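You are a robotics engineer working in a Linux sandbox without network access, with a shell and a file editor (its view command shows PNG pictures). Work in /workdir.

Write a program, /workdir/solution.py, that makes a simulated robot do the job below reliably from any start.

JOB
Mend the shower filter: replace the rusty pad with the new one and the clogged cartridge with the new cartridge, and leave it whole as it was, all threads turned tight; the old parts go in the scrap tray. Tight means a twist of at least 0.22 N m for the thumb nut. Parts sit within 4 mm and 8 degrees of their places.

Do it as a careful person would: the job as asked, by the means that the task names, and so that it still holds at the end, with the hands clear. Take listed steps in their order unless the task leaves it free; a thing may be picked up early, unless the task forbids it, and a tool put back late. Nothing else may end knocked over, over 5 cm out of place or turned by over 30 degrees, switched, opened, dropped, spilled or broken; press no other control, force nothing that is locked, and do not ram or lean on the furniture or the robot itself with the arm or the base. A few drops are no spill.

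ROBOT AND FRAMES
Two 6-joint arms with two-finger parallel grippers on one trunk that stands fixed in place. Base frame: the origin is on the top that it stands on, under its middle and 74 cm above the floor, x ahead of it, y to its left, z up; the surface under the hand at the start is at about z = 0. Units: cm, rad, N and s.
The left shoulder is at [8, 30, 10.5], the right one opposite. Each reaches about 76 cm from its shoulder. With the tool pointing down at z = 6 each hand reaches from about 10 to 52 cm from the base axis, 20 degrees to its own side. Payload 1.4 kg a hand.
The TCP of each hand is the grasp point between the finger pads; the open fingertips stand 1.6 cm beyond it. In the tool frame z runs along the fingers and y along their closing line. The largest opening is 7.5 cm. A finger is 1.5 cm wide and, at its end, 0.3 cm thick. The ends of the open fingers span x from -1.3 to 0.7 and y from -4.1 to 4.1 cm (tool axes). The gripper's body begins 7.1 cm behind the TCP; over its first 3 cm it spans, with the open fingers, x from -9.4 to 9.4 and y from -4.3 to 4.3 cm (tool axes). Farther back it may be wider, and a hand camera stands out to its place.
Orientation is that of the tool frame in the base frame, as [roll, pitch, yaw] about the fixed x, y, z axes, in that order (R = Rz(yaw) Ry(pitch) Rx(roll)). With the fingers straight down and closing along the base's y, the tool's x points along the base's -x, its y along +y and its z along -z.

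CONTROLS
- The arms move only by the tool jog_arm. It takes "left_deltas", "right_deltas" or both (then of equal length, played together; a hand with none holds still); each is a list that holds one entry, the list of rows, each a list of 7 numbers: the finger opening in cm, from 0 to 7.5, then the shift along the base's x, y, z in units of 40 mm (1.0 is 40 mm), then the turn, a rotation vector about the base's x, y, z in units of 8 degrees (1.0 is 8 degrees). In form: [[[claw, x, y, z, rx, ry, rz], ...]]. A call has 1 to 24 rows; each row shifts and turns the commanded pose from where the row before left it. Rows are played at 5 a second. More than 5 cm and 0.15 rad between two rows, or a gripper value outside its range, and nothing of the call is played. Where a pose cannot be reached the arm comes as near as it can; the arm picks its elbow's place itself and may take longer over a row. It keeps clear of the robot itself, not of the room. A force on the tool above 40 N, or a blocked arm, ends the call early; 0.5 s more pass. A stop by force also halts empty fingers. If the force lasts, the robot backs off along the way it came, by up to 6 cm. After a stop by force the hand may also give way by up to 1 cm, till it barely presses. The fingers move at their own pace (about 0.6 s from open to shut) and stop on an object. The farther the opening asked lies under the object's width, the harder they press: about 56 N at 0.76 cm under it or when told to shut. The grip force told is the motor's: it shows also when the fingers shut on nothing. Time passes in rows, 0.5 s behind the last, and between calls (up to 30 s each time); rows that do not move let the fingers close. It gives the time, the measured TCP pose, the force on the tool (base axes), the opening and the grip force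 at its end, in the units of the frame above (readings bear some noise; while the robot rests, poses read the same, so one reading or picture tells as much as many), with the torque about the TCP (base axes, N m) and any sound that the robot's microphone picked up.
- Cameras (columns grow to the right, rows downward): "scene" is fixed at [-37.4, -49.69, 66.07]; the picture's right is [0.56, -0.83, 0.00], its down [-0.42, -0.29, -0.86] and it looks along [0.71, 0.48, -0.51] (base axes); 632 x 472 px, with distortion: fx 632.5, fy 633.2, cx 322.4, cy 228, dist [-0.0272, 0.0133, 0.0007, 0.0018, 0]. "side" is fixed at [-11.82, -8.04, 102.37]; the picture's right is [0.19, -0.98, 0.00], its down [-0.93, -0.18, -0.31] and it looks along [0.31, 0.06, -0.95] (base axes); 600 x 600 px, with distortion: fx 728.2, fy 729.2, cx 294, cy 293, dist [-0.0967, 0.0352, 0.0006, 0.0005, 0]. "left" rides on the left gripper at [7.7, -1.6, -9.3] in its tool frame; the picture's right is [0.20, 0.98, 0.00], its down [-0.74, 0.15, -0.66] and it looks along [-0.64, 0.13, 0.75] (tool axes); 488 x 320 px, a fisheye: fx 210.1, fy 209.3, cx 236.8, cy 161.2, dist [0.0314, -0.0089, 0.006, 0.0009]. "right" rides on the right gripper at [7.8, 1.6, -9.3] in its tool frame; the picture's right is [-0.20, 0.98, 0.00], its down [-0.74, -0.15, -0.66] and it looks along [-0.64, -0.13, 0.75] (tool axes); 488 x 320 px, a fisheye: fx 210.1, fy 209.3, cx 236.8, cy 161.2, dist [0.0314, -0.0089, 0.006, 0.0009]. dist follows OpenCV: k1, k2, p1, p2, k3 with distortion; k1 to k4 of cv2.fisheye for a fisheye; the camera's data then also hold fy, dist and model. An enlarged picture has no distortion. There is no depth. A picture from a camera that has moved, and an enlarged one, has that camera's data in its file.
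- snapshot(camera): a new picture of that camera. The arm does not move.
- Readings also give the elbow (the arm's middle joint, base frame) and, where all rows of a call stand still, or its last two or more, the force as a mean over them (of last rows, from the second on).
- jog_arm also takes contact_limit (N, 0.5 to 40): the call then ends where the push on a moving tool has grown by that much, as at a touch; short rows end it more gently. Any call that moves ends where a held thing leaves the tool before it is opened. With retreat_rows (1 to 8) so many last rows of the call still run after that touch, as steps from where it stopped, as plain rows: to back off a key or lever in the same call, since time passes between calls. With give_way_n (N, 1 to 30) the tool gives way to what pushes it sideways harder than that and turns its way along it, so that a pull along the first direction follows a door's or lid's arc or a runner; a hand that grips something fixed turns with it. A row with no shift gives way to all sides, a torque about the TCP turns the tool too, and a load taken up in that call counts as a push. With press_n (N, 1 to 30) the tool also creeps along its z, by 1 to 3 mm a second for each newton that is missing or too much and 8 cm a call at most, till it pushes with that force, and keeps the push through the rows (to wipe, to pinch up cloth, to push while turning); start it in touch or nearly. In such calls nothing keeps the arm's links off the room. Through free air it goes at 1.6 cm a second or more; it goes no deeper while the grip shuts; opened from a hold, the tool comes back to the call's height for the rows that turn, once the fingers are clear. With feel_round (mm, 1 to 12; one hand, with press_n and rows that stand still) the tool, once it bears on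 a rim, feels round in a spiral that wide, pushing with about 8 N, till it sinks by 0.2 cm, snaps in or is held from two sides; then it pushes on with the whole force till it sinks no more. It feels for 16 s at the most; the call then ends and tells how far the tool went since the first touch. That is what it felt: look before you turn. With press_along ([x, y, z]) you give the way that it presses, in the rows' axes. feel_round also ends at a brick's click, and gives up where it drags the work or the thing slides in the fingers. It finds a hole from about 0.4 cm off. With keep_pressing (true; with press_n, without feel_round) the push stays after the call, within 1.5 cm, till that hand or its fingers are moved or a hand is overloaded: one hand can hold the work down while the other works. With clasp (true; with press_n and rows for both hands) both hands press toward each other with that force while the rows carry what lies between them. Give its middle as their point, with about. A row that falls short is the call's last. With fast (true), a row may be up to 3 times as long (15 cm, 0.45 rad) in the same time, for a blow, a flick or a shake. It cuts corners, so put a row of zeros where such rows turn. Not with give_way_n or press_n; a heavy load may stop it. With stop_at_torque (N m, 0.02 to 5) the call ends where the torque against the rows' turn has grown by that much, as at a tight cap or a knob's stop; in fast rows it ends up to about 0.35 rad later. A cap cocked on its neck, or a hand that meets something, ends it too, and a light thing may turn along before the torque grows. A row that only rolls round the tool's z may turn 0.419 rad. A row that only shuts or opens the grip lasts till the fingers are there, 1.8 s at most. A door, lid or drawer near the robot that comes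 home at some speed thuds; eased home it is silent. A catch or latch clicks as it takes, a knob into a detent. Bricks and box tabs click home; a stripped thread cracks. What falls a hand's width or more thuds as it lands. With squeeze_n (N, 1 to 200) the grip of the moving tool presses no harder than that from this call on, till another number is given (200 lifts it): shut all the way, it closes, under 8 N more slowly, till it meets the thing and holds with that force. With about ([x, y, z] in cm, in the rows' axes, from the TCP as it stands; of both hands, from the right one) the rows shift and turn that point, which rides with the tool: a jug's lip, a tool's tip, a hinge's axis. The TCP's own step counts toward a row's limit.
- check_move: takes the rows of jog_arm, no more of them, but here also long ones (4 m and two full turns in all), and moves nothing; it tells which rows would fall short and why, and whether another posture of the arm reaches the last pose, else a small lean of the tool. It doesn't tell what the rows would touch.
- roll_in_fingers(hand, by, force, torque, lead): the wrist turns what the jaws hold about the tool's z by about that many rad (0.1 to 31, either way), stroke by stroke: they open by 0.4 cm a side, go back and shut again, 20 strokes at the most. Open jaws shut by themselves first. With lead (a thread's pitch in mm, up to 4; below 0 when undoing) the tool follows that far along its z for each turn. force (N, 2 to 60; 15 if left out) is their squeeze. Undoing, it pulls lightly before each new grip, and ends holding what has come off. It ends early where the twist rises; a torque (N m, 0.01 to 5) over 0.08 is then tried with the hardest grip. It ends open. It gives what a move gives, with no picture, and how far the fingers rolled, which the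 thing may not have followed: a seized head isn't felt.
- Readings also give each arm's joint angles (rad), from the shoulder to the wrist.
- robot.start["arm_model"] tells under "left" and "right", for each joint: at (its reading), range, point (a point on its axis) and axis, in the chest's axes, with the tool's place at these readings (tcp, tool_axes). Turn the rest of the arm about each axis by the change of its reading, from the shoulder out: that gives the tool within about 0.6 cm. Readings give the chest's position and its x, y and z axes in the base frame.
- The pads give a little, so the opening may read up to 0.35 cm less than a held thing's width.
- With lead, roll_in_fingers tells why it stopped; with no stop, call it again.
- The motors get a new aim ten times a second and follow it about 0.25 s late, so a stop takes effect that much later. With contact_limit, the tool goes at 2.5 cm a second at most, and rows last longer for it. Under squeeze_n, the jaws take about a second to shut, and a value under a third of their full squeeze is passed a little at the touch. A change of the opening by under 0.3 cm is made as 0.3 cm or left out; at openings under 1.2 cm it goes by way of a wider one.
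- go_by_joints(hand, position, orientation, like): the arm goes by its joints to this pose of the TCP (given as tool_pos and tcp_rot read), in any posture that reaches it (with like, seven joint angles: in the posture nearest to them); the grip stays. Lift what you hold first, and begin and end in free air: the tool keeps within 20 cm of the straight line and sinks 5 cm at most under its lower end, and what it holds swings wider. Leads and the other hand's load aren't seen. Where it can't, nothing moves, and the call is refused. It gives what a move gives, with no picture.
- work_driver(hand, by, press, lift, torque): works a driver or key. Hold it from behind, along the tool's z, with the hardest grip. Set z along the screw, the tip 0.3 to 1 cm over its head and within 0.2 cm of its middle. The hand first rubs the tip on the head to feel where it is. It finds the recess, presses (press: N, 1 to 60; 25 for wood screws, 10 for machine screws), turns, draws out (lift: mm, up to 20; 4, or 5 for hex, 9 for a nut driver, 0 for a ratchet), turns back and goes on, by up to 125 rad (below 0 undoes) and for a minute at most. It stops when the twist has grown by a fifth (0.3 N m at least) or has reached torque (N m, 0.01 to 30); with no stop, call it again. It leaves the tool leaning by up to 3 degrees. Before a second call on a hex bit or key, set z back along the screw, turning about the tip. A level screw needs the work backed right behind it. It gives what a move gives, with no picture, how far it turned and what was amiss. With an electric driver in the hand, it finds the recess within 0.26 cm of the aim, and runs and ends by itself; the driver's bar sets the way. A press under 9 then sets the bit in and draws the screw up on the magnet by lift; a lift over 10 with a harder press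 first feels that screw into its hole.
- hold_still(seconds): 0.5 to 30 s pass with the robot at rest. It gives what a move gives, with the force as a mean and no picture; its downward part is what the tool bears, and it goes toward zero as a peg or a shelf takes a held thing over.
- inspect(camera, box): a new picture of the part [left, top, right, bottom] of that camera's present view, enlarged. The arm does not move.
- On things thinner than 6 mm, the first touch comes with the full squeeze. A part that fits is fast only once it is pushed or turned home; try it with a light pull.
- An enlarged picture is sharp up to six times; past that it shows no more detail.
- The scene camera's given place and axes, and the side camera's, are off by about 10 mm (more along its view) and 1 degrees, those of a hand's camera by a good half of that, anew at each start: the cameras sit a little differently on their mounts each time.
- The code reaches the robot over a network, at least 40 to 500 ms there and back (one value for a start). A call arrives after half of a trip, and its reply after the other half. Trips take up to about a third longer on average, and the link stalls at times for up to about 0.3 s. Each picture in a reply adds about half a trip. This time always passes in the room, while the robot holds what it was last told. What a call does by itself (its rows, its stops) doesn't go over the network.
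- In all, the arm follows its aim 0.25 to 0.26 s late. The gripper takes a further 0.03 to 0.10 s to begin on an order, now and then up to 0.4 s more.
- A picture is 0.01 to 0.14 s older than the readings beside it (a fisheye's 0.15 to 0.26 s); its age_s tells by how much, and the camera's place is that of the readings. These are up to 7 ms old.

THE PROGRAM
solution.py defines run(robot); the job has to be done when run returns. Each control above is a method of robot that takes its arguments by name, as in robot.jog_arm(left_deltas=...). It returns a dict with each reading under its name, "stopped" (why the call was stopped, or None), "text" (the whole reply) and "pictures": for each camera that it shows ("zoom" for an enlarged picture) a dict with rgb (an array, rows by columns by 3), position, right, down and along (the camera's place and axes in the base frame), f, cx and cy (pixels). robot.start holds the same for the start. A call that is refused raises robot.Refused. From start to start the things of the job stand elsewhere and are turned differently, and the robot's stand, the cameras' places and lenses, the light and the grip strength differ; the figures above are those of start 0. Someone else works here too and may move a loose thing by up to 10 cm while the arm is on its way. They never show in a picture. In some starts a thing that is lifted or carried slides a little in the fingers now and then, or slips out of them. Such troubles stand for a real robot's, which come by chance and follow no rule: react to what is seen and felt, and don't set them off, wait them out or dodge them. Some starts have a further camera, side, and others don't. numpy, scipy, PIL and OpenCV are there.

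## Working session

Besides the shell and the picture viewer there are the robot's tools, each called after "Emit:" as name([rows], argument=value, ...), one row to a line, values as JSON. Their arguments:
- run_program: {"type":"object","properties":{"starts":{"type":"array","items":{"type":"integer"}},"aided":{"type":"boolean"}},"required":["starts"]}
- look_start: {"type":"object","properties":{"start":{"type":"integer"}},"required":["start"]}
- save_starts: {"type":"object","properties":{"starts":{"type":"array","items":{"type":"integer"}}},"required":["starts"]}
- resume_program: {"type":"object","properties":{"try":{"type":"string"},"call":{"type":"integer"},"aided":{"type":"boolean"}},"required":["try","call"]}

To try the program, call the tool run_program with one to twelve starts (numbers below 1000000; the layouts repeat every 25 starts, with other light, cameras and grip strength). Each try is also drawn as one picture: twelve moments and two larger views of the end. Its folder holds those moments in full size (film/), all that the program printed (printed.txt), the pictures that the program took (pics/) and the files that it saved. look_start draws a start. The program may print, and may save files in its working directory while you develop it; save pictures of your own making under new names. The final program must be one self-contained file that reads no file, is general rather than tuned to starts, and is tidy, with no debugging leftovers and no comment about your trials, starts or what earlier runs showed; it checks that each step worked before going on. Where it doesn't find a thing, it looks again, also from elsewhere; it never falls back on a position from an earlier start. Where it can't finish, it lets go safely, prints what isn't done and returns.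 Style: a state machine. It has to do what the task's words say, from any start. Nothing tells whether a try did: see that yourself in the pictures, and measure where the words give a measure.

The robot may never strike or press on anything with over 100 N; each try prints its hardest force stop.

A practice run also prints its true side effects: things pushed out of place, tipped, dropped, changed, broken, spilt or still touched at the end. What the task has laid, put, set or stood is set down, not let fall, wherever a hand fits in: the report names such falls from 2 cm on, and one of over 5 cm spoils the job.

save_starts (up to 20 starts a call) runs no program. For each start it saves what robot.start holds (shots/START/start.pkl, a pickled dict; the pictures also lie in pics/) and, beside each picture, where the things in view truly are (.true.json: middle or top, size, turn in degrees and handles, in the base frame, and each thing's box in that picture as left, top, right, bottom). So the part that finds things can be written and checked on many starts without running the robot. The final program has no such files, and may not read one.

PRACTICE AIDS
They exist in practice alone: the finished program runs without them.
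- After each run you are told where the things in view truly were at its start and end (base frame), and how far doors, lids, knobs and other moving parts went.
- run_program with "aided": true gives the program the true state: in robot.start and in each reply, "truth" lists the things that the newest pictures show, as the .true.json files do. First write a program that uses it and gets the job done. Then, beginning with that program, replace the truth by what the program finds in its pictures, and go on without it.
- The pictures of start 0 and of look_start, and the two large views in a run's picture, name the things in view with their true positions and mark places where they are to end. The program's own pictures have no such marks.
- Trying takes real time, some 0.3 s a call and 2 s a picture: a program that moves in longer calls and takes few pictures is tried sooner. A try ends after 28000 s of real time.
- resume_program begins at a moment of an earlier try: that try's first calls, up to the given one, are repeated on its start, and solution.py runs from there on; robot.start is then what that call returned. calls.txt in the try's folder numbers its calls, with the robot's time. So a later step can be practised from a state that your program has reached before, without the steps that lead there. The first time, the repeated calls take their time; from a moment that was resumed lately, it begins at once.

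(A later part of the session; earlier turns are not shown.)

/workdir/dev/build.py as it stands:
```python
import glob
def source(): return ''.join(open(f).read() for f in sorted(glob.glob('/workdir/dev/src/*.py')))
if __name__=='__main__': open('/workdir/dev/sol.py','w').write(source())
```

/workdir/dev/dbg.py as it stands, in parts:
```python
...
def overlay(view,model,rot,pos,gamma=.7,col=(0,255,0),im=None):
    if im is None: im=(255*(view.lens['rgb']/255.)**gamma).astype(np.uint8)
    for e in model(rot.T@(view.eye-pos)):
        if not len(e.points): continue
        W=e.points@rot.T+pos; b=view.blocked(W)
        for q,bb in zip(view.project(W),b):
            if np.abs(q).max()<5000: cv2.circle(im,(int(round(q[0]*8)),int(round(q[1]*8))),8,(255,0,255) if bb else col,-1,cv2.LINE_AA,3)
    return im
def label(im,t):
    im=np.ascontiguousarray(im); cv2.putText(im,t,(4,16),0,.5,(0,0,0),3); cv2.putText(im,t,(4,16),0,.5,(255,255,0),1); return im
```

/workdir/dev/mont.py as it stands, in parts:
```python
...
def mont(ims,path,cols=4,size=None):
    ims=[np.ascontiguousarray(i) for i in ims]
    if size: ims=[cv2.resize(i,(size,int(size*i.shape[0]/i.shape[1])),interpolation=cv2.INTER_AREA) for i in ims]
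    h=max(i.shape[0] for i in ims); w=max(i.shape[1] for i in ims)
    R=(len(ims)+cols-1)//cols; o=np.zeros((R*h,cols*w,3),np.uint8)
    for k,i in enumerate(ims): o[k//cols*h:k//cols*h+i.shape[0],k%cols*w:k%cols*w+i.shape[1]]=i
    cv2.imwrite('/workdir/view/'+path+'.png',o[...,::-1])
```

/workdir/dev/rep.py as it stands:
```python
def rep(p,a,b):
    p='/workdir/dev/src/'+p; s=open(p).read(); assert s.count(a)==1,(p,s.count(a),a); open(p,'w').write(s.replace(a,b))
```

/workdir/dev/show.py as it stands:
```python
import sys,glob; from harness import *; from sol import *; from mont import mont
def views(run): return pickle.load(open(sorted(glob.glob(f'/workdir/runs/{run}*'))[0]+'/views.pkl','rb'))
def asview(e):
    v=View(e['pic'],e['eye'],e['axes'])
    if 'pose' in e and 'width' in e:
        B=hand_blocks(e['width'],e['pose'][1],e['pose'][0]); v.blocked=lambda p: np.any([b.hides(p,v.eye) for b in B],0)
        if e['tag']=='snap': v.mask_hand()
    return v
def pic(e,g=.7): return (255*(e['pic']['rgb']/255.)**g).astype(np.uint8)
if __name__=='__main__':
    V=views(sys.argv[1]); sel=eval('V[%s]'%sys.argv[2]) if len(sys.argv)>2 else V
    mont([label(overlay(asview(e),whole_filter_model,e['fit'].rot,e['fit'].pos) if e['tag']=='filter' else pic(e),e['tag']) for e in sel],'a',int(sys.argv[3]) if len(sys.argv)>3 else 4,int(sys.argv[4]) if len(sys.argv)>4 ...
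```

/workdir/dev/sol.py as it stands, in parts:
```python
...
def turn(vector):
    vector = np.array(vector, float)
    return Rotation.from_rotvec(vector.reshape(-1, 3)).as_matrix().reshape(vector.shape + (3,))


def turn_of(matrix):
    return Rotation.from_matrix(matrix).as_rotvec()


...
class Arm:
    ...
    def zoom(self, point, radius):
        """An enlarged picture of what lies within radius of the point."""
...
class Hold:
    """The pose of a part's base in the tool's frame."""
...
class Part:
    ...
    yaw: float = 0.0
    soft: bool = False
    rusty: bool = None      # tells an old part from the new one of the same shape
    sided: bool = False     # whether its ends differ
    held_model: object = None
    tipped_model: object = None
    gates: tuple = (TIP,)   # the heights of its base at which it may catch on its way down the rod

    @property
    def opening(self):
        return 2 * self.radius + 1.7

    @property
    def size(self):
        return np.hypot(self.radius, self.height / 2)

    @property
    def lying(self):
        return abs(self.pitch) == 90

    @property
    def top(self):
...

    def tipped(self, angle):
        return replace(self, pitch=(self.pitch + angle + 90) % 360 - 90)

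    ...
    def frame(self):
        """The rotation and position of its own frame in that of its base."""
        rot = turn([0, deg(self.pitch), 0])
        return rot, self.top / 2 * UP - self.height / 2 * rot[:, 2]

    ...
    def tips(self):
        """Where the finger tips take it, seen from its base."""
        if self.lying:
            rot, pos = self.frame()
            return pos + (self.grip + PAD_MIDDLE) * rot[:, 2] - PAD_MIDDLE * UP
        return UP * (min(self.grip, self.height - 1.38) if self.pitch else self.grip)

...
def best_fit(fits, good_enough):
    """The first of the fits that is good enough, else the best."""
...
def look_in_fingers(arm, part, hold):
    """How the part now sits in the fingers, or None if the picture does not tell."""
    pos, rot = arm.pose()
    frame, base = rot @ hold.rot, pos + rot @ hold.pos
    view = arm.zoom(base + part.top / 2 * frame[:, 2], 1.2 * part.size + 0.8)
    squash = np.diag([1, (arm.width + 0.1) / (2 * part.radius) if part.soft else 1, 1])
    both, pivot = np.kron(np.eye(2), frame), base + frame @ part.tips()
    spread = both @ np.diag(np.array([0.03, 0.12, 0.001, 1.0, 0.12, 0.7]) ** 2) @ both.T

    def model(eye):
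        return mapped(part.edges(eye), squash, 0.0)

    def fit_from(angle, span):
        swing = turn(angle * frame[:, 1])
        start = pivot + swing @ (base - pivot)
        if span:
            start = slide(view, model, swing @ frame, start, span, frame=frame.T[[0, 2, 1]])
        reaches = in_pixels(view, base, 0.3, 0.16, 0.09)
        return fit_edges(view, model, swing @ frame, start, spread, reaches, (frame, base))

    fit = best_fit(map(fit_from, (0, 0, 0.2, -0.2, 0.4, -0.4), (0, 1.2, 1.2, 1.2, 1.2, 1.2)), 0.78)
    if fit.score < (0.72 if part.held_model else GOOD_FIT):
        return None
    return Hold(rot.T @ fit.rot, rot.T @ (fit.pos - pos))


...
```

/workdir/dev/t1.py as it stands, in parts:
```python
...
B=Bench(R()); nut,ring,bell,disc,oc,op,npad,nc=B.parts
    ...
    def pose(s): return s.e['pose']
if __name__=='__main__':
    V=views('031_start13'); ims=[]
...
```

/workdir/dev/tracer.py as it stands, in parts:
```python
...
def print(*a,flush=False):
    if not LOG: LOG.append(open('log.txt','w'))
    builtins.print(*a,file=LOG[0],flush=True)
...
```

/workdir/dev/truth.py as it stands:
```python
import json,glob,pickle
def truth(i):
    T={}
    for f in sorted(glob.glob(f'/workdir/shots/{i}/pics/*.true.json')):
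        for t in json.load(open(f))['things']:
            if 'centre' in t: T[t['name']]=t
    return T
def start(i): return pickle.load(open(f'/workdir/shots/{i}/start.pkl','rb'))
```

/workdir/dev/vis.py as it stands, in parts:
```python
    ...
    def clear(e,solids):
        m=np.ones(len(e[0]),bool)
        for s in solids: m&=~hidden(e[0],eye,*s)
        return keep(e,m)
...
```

Emit:
resume_program(try="036_start53", call=352, aided=true)

```text
start 53: the program ran to its end; ended at 977 s after 316 calls; force stops 0; side effects: none; picture: runs/037_start53/film.png
truly, at the start (base frame, cm): new pad middle [12.2, -20.1, 1.0], turned -126.0 degrees; new cartridge middle [24.6, -20.0, 3.0], turned 17.0 degrees; spreader disc middle [23.5, -5.0, 12.6], turned -90.0 degrees; filter bell middle [23.5, -5.0, 9.1], turned -90.0 degrees; sealing ring middle [23.5, -5.0, 14.6], turned -90.0 degrees; thumb nut middle [23.5, -5.0, 16.0], turned -90.0 degrees; rusty pad middle [23.5, -5.0, 5.0], turned -90.0 degrees; clogged cartridge middle [23.5, -5.0, 9.0], turned -90.0 degrees; scrap tray top [23.4, 31.0, 0.4], turned -106.0 degrees; scrap tray middle [23.4, 31.0, 1.5], turned -106.0 degrees; leaflet middle [53.9, -15.6, 13.3], turned -71.0 degrees
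truly, at the end (base frame, cm): new pad middle [12.2, -20.1, 1.0], turned -126.0 degrees; new cartridge middle [24.5, -20.1, 3.0], turned 16.0 degrees; spreader disc middle [36.6, -28.7, 0.6], turned -117.0 degrees; filter bell middle [42.2, 16.8, 5.1], turned -48.0 degrees; sealing ring middle [16.6, 10.2, 0.5], turned -45.0 degrees; thumb nut middle [27.7, 9.7, 0.9], turned -91.0 degrees; rusty pad middle [22.0, 28.1, 1.4], turned -49.0 degrees; clogged cartridge middle [23.7, 34.4, 3.4], turned 50.0 degrees; scrap tray top [22.8, 31.1, 0.4], turned -107.0 degrees; scrap tray middle [22.8, 31.1, 1.5], turned -107.0 degrees; leaflet middle [53.9, -15.6, 13.3], turned -71.0 degrees
```

```bash
cd /workdir/runs/037_start53; ls | head -20; sed -n 1,50p log.txt | cut -c1-260; grep shot log.txt | awk 'NR%3==0' | cut -c1-120; grep -n '!!\|Error' log.txt; cd /workdir/dev; python3 -c "
import cv2; from mont import mont
mont([cv2.imread('/workdir/runs/037_start53/foot%d.png'%t)[...,::-1] for t in (20,-10)],'a',2,600)"
```

```text
calls.pkl
calls.txt
film
film.png
foot-10.png
foot20.png
log.txt
pics
printed.txt
solution.py
views.pkl
h 4 gap 1.1073817052470805 self 1.1073817052470805 margin 0.216363648515429 [ 0.88 -0.04  2.25  1.28  1.5   0.1 ]
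h 3 gap 0.7072289628051927 self 0.7072289628051927 margin 0.2605360376961714 [ 0.88 -0.03  2.27  1.24  1.5   0.1 ]
h 2 gap 0.4228545716951366 self 0.4228545716951366 margin 0.30532472258323406 [ 0.88 -0.01  2.3   1.2   1.5   0.1 ]
h 1 gap 0.27076624353321677 self 0.27076624353321677 margin 0.3507298918567414 [0.88 0.01 2.33 1.15 1.5  0.1 ]
h 0 gap 0.25945294213790326 self 0.25945294213790326 margin 0.3967377991822194 [0.88 0.04 2.35 1.1  1.5  0.1 ]
20 -14.999999999999998 every row is in reach
4.5 off [-0.09  0.01  0.18] F [ 0.17 -0.34  0.71] T [0.01 0.01 0.03] None
4.0 off [-0.02  0.03 -0.02] F [-0.45  0.15  0.86] T [ 0.   -0.04 -0.01] None
3.5 off [-0.03 -0.03  0.05] F [-0.16  0.34  0.86] T [-0.01  0.02 -0.01] None
   TEXT 360 the right forearm leant on something, up to 8 N
3.0 off [-0.06 -0.13  0.16] F [-0.7  -0.13  0.81] T [-0.04  0.01  0.01] None
   TEXT 361 the right forearm leant on something, up to 13 N
2.5 off [-0.06 -0.09  0.61] F [-0.86 -0.58  1.93] T [-0.03  0.05 -0.01] None
   TEXT 363 the right forearm leant on something, up to 13 N
h 4 gap 1.327401718503933 self 1.9625185918129207 margin 0.35665445740423984 [ 0.93 -0.63  2.49  1.14  1.66  0.68]
h 3 gap 1.3273695680121247 self 2.1100147847476514 margin 0.3988428161042392 [ 0.93 -0.63  2.53  1.1   1.66  0.68]
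h 2 gap 0.9431955609741405 self 2.0009367536298335 margin 0.44260706914487824 [ 0.93 -0.62  2.57  1.06  1.66  0.68]
h 1 gap 0.9431807457344814 self 1.8868479833677014 margin 0.4129643514752379 [ 0.93 -0.61  2.61  1.01  1.66  0.68]
h 0 gap 0.9431752970764073 self 1.9003542290130078 margin 0.37666385645678435 [ 0.93 -0.6   2.64  0.97  1.66  0.68]
-10 -45.0 right hand would fall short: row 3, 4, 5 (row 3: the arm would meet the robot's body; short by 0.5 cm and 0.0 rad; another posture of the arm reaches the last pose)
4.5 off [-0.15 -0.09 -0.  ] F [0.33 0.7  0.35] T [-0.04 -0.01 -0.01] None
4.0 off [-0.06 -0.03  0.01] F [-0.46 -0.13  0.3 ] T [0.04 0.   0.  ] None
3.5 off [ 0.01 -0.    0.02] F [-0.62  0.5   0.52] T [0.   0.02 0.  ] None
3.0 off [-0.02 -0.02 -0.05] F [0.34 0.46 0.73] T [-0.04  0.    0.03] None
2.5 off [ 0.1   0.01 -0.  ] F [0.24 0.12 0.57] T [-0.02  0.04  0.  ] None
2.0 off [-0.05  0.02  0.01] F [0.29 0.31 0.72] T [ 0.01 -0.01 -0.02] None
1.5 off [-0.01 -0.03 -0.06] F [0.06 0.41 0.75] T [ 0.04  0.02 -0.04] None
1.0 off [0.1  0.12 0.13] F [-0.38  0.01  0.5 ] T [-0.01  0.   -0.01] None
0.5 off [ 0.03 -0.03 -0.07] F [-0.17  0.6   0.7 ] T [-0.03  0.02  0.  ] None
0.0 off [-0.05 -0.08 -0.08] F [-0.01  0.08  0.81] T [ 0.03 -0.02 -0.03] None
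   look l filter bell  v0 0.87/84 at [39.87 17.46 -0.24] moved [ 0.02 -0.06  0.07]  | true [41.8 16.4  5.1] tilt 0 err [-1.93  1.06 -0.24]
   look l filter bell  v1 0.91/86 at [39.84 17.48 -0.3 ] moved [-0.04  0.01 -0.06]  | true [41.8 16.4  5.1] tilt 0 err [-1.96  1.08 -0.3 ]
shot filter bell beside0  | true [28.9 -2.7 20.6] tilt 1 err [-0.7   0.28 -0.31]
shot filter bell beside1  | true [18.4 -7.2 19.6] tilt 1 err [-0.41 -0.05 -0.06]
shot filter bell beside2  | true [20.9 -0.1 20.2] tilt 1 err [-0.73 -0.01 -0.14]
shot filter bell beside3  | true [25.6 -9.9 19.9] tilt 1 err [-0.49  0.11 -0.17]
shot filter bell beside4  | true [23.6 -4.8 22.6] tilt 1 err [-0.68 -0.1  -0.15]
shot filter bell table  | true [41.4 16.7 12.5] tilt 0 err [-1.75  0.9  -0.22]
   lowered, off [-0.06  0.14  0.16] F [-0.2  0.   0.1] w 5.74
   touch True base [40.15 17.61 -0.26] F [ 0.9  0.5 -0.8] w 5.74
   look l filter bell  v8 0.90/84 at [40.2  17.74 -0.17] moved [0.04 0.13 0.09]  | true [42.  16.6  5.1] tilt 0 err [-1.8   1.14 -0.17]
   look l filter bell  v9 0.86/86 at [40.12 17.58 -0.22] moved [-0.08 -0.16 -0.05]  | true [42.  16.6  5.1] tilt 0 err [-1.88  0.98 -0.22]
   look l filter bell  v10 0.90/86 at [40.02 17.65 -0.23] moved [-0.11  0.07 -0.01]  | true [42.  16.6  5.1] tilt 0 err [-1.98  1.05 -0.23]
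shot filter bell beside0  | true [29.  -3.2 21.7] tilt 0 err [-0.71  0.25 -0.3 ]
shot filter bell beside1  | true [18.7 -7.8 20.8] tilt 1 err [-0.58 -0.11  0.05]
shot filter bell beside2  | true [21.6 -0.6 21.5] tilt 0 err [-0.84  0.01 -0.16]
shot filter bell beside3  | true [ 25.8 -10.3  21.5] tilt 0 err [-0.61  0.07 -0.22]
shot filter bell beside4  | true [23.8 -5.4 22.7] tilt 1 err [-0.7   0.01 -0.14]
shot filter bell table  | true [41.8 17.  12.5] tilt 1 err [-1.76  0.86 -0.29]
   lowered, off [ 0.04 -0.07  0.29] F [-0.4  0.7 -0.4] w 5.72
shot filter bell beside2  | true [20.9 -0.1 20.2] tilt 1 err [-0.73 -0.01 -0.14]
shot filter bell table  | true [41.4 16.7 12.5] tilt 0 err [-1.75  0.9  -0.22]
shot filter bell beside2  | true [21.6 -0.6 21.5] tilt 0 err [-0.84  0.01 -0.16]
shot filter bell table  | true [41.8 17.  12.5] tilt 1 err [-1.76  0.86 -0.29]
shot filter bell beside2  | true [ 25.9 -10.8  20.2] tilt 12 err [-0.45  0.12 -0.26]
shot filter bell table  | true [42.  16.4 12.2] tilt 1 err [-1.66  0.93 -0.28]
shot new cartridge beside2  | true [20.8 -9.3 19.5] tilt 1 err [-0.36  0.46  0.28]
shot new cartridge table  | true [ 24.  -20.1   7.6] tilt 0 err [-0.11  0.31  0.28]
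shot new cartridge beside2  | true [20.8 -8.8 19.3] tilt 0 err [-0.36  0.24  0.08]
shot new cartridge table  | true [ 24.  -20.    7.5] tilt 1 err [-0.29  0.22  0.17]
shot new cartridge beside2  | true [20.8 -9.  19.6] tilt 11 err [-0.31  0.35  0.19]
shot new cartridge table  | true [ 24.1 -19.9   7.7] tilt 1 err [-0.33  0.32  0.16]
shot spreader disc beside2  | true [21.  -8.6 17.5] tilt 1 err [-0.58  0.13  0.31]
shot spreader disc table  | true [ 36.3 -28.4   3.5] tilt 1 err [-0.26  0.6   0.13]
shot thumb nut beside2  | true [21.9 -1.7 18.2] tilt 2 err [-0.96  0.36  0.03]
shot thumb nut table  | true [27.3  9.9  4.3] tilt 1 err [-1.83  0.64  0.12]
```

View /workdir/view/a.png

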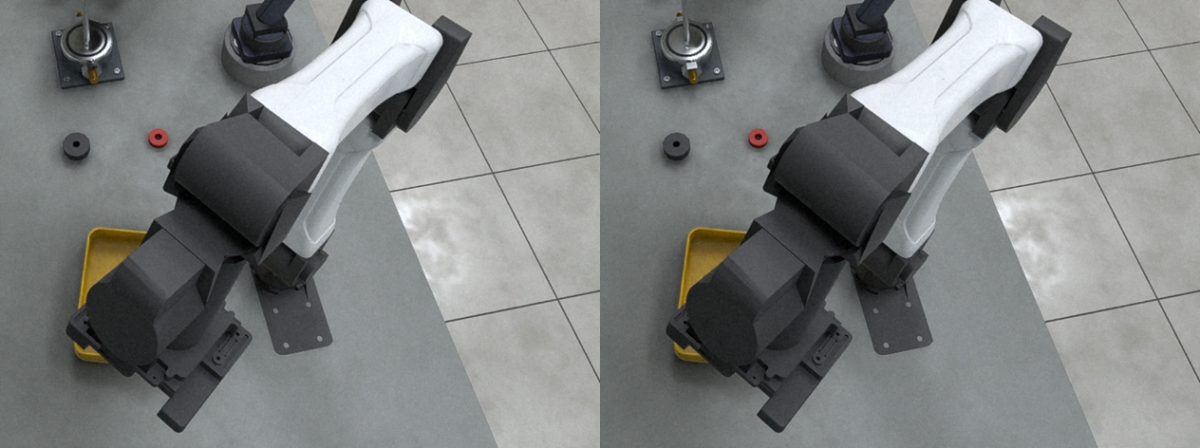

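```bash
cd /workdir/dev; cat > g1.py <<'E'
from t1 import *
V=[e for e in views('037_start53') if e['tag']=='slid']
PARTS={p.name:p for p in B.parts}
def held(e):
    p=replace(PARTS[e['name']],place='hand'); return p
if __name__=='__main__':
    ims=[]
    for i in (0,3,4,5,13,16,18,21,22,23,27,33):
        e=V[i]; pos,rot=e['pose']; R,t=e['true']
        ims.append(label(overlay(asview(e),held(e).edges,rot@R,pos+rot@t),'%d %s'%(i,e['where'])))
    mont(ims,'a',4,380)
E
python3 g1.py
```

```text
(no output)
```

View /workdir/view/a.png

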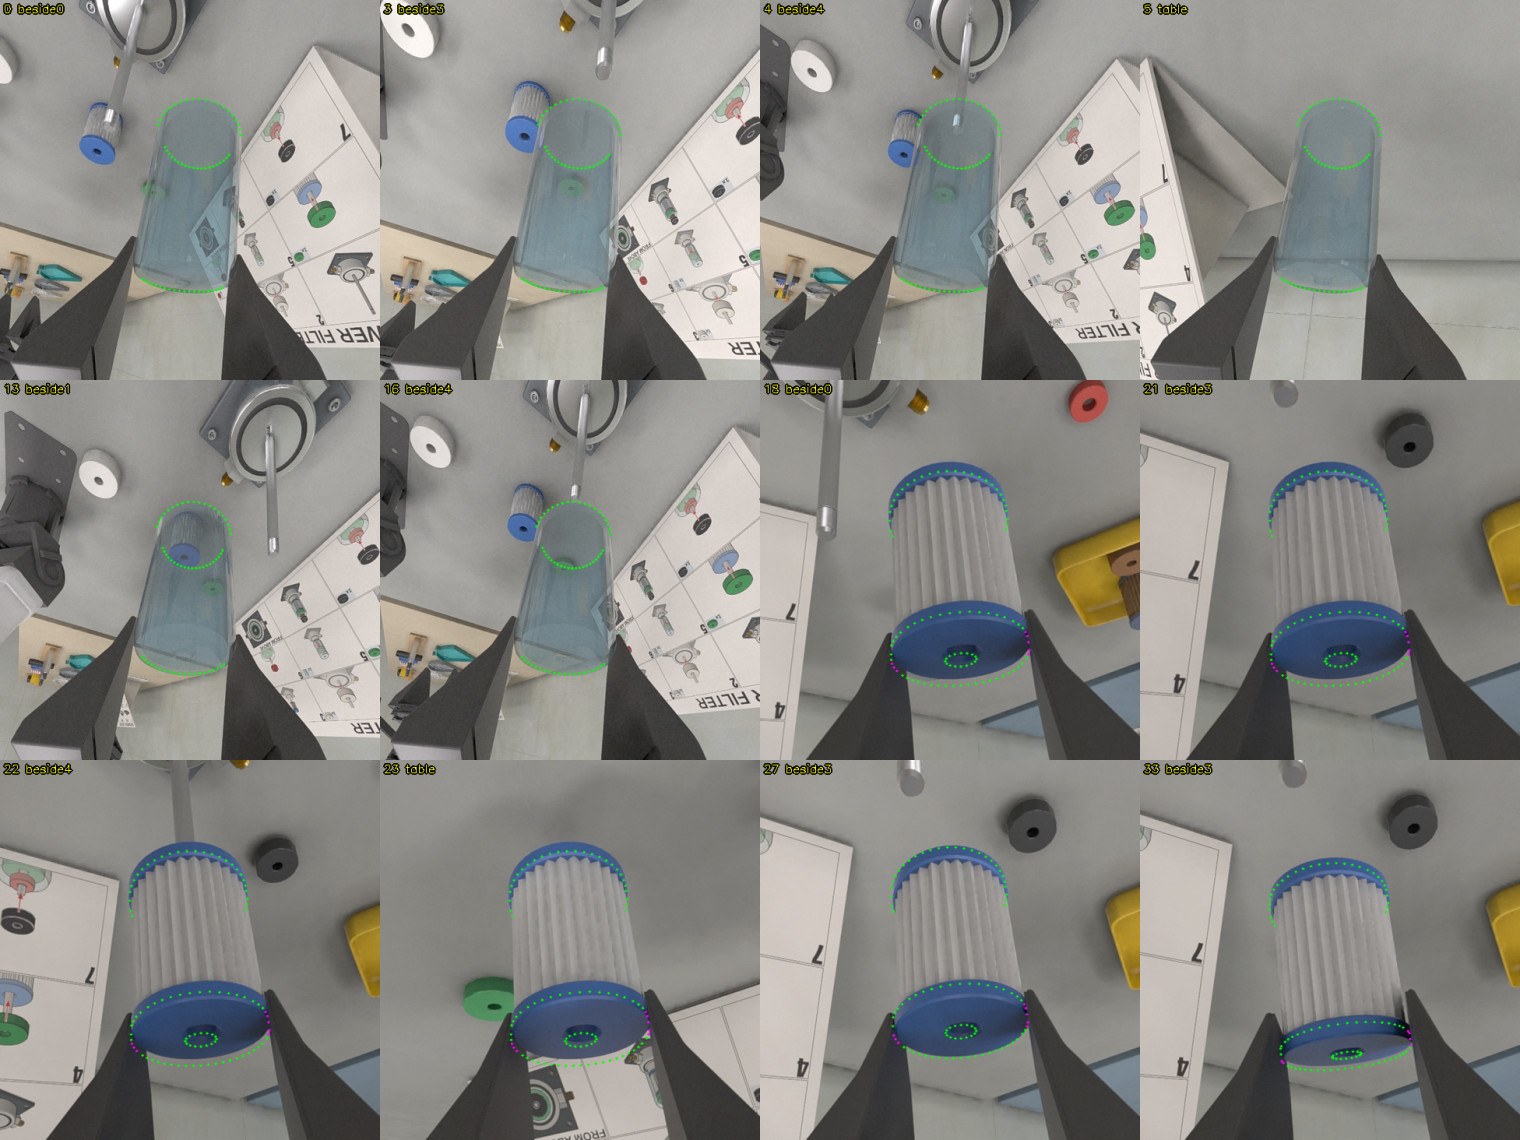

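```bash
cd /workdir/dev; python3 - <<'E'
from rep import rep
rep('65_bench.py','''    view = arm.zoom(base + part.top / 2 * frame[:, 2], 1.2 * part.size + 0.8)
    squash = np.diag([1, (arm.width + 0.1) / (2 * part.radius) if part.soft else 1, 1])
    both, pivot = np.kron(np.eye(2), frame), base + frame @ part.tips()
    spread = both @ np.diag(np.array([0.03, 0.12, 0.001, 1.0, 0.12, 0.7]) ** 2) @ both.T
''','''    view = arm.zoom(base + (part.top - part.slip) / 2 * frame[:, 2], 1.2 * part.size + 0.8 + part.slip / 2)
    squash = np.diag([1, (arm.width + 0.1) / (2 * part.radius) if part.soft else 1, 1])
    both, pivot, wide = np.kron(np.eye(2), frame), pos + rot[:, 2], max(1.2, part.slip)
''')
rep('65_bench.py','''    def fit_from(angle, span):
        swing = turn(angle * frame[:, 1])
        start = pivot + swing @ (base - pivot)
''','''    def fit_from(angle, span=wide):
        swing, loose = turn(angle * frame[:, 1]), max(0.8, span)
        spread = both @ np.diag(np.array([0.03, 0.12 + abs(angle), 0.001, loose, 0.12, loose]) ** 2) @ both.T
        start = pivot + swing @ (base - pivot)
''')
rep('65_bench.py','''    fit = best_fit(map(fit_from, (0, 0, 0.2, -0.2, 0.4, -0.4), (0, 1.2, 1.2, 1.2, 1.2, 1.2)), 0.78)
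''','''    fit = best_fit(map(fit_from, [0, 0, 0.2, -0.2, 0.4, -0.4, 0.6, -0.6, 0.8, -0.8], [0] + [wide] * 9), 0.78)
''')
rep('65_bench.py','def fit_from(angle, span=wide):','def fit_from(angle, span):')
rep('65_bench.py','''    def tipped(self, angle):''','''    @property
    def slip(self):
        """How far it may slide down in the fingers and still be held."""
        return 0.75 * (self.top - self.tips()[2])

    def tipped(self, angle):''')
E
python3 build.py; cat > g2.py <<'E'
from g1 import *
import sol
_f=sol.fit_edges; F=[]
def fe(*a,**k): F.append(_f(*a,**k)); return F[-1]
sol.fit_edges=fe
for i,e in enumerate(V):
    F.clear(); t=time.time(); h=look_in_fingers(Ar(e),held(e),Hold(*e['hold'])); R,p=e['true']
    print(i,e['name'],e['where'],'%.1fs'%(time.time()-t),[round(float(f.score),2) for f in F],None if h is None else (R.T@(h.pos-p),np.degrees(turn_of(R.T@h.rot))[:2]))
E
python3 g2.py | sed 's/array//g'
```

```text
0 filter bell beside0 0.1s [0.26, 0.93] (([0.01, 0.05, 0.05]), ([ 0.34, -0.69]))
1 filter bell beside1 0.1s [0.16, 0.95] (([-0.  ,  0.06,  0.05]), ([ 0.3 , -0.75]))
2 filter bell beside2 0.1s [0.22, 0.98] (([0.  , 0.06, 0.05]), ([ 0.61, -0.73]))
3 filter bell beside3 0.1s [0.16, 0.95] (([0.  , 0.05, 0.05]), ([ 0.25, -0.89]))
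4 filter bell beside4 0.1s [0.27, 0.92] (([-0.01,  0.05,  0.06]), ([ 0.33, -0.71]))
5 filter bell table 0.1s [0.23, 1.0] (([-0.01,  0.05,  0.06]), ([ 0.4 , -0.51]))
6 filter bell beside0 0.1s [0.15, 0.95] (([0.09, 0.07, 0.06]), ([ 0.52, -0.83]))
7 filter bell beside1 0.5s [0.15, 0.67, 0.57, 0.48, 0.46, 0.56, 0.33, 0.47, 0.38, 0.47] None
8 filter bell beside2 0.1s [0.25, 0.97] (([0.08, 0.07, 0.07]), ([ 0.49, -0.92]))
9 filter bell beside3 0.1s [0.12, 0.87] (([0.09, 0.07, 0.07]), ([ 0.53, -1.18]))
10 filter bell beside4 0.1s [0.3, 0.93] (([0.09, 0.07, 0.06]), ([ 0.69, -0.94]))
11 filter bell table 0.1s [0.16, 0.98] (([0.08, 0.07, 0.07]), ([ 0.59, -0.92]))
12 filter bell beside0 0.2s [0.17, 0.73, 0.48, 0.95] (([-0.02,  0.02,  0.15]), ([0.27, 0.02]))
13 filter bell beside1 0.2s [0.18, 0.65, 0.52, 0.82] (([-0.03, -0.01,  0.18]), ([-0.08, -0.56]))
14 filter bell beside2 0.5s [0.12, 0.59, 0.27, 0.75, 0.28, 0.36, 0.44, 0.31, 0.34, 0.43] (([-0.03,  0.  ,  0.16]), ([ 0.17, -0.36]))
15 filter bell beside3 0.2s [0.18, 0.75, 0.54, 1.0] (([-0.02,  0.01,  0.15]), ([ 0.29, -0.08]))
16 filter bell beside4 0.2s [0.07, 0.7, 0.57, 0.85] (([-0.02,  0.01,  0.15]), ([ 0.21, -0.06]))
17 filter bell table 0.2s [0.1, 0.64, 0.66, 0.95] (([-0.02,  0.02,  0.14]), ([ 0.2 , -0.15]))
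18 new cartridge beside0 0.1s [0.04, 0.86] (([-0.19,  0.03, -0.18]), ([-0.59, -0.47]))
19 new cartridge beside1 0.1s [0.04, 0.86] (([-0.19,  0.03, -0.18]), ([-0.59, -0.44]))
20 new cartridge beside2 0.1s [0.03, 0.86] (([-0.19,  0.03, -0.18]), ([-0.6 , -0.43]))
21 new cartridge beside3 0.1s [0.02, 0.86] (([-0.18,  0.03, -0.19]), ([-0.59, -0.43]))
22 new cartridge beside4 0.1s [0.02, 0.87] (([-0.19,  0.03, -0.19]), ([-0.59, -0.43]))
23 new cartridge table 0.1s [0.08, 0.88] (([-0.19,  0.03, -0.19]), ([-0.62, -0.38]))
24 new cartridge beside0 0.1s [0.04, 0.86] (([ 0.01,  0.06, -0.05]), ([-0.29, -0.89]))
25 new cartridge beside1 0.1s [0.03, 0.86] (([ 0.01,  0.06, -0.05]), ([-0.31, -0.9 ]))
26 new cartridge beside2 0.1s [0.08, 0.86] (([ 0.01,  0.06, -0.05]), ([-0.31, -0.87]))
27 new cartridge beside3 0.1s [0.03, 0.86] (([ 0.01,  0.06, -0.05]), ([-0.32, -0.87]))
28 new cartridge beside4 0.1s [0.05, 0.85] (([ 0.01,  0.06, -0.05]), ([-0.27, -0.87]))
29 new cartridge table 0.1s [0.07, 0.87] (([ 0.01,  0.06, -0.06]), ([-0.33, -0.79]))
30 new cartridge beside0 0.1s [0.19, 0.8] (([-0.07,  0.07, -0.13]), ([ 0.04, -0.67]))
31 new cartridge beside1 0.1s [0.22, 0.82] (([-0.06,  0.06, -0.14]), ([-0.01, -0.7 ]))
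32 new cartridge beside2 0.1s [0.25, 0.79] (([-0.07,  0.06, -0.13]), ([ 0.01, -0.72]))
33 new cartridge beside3 0.1s [0.24, 0.82] (([-0.06,  0.07, -0.14]), ([ 0.  , -0.68]))
34 new cartridge beside4 0.1s [0.21, 0.81] (([-0.07,  0.06, -0.13]), ([ 0.01, -0.7 ]))
35 new cartridge table 0.1s [0.22, 0.75, 0.79] (([-0.06,  0.06, -0.14]), ([ 0.04, -0.96]))
36 spreader disc beside0 0.0s [0.89] (([ 0.1 ,  0.08, -0.18]), ([-0.52,  0.79]))
37 spreader disc beside1 0.0s [0.88] (([ 0.1 ,  0.08, -0.18]), ([-0.45,  0.81]))
38 spreader disc beside2 0.0s [0.89] (([ 0.1 ,  0.08, -0.18]), ([-0.48,  0.78]))
39 spreader disc beside3 0.0s [0.88] (([ 0.1 ,  0.08, -0.18]), ([-0.46,  0.79]))
40 spreader disc beside4 0.0s [0.88] (([ 0.1 ,  0.08, -0.18]), ([-0.46,  0.8 ]))
41 spreader disc table 0.0s [0.86] (([ 0.09,  0.08, -0.17]), ([-0.45,  0.77]))
42 thumb nut beside0 0.0s [1.0] (([ 0.06,  0.03, -0.  ]), ([1.09, 0.07]))
43 thumb nut beside1 0.0s [0.95] (([0.03, 0.04, 0.02]), ([1.23, 0.33]))
44 thumb nut beside2 0.0s [0.98] (([0.06, 0.03, 0.  ]), ([1.09, 0.09]))
45 thumb nut beside3 0.0s [0.97] (([ 0.06,  0.03, -0.  ]), ([1.1 , 0.03]))
46 thumb nut beside4 0.0s [0.98] (([ 0.06,  0.03, -0.  ]), ([1.06, 0.07]))
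47 thumb nut table 0.0s [1.0] (([0.06, 0.03, 0.  ]), ([1.09, 0.11]))
```

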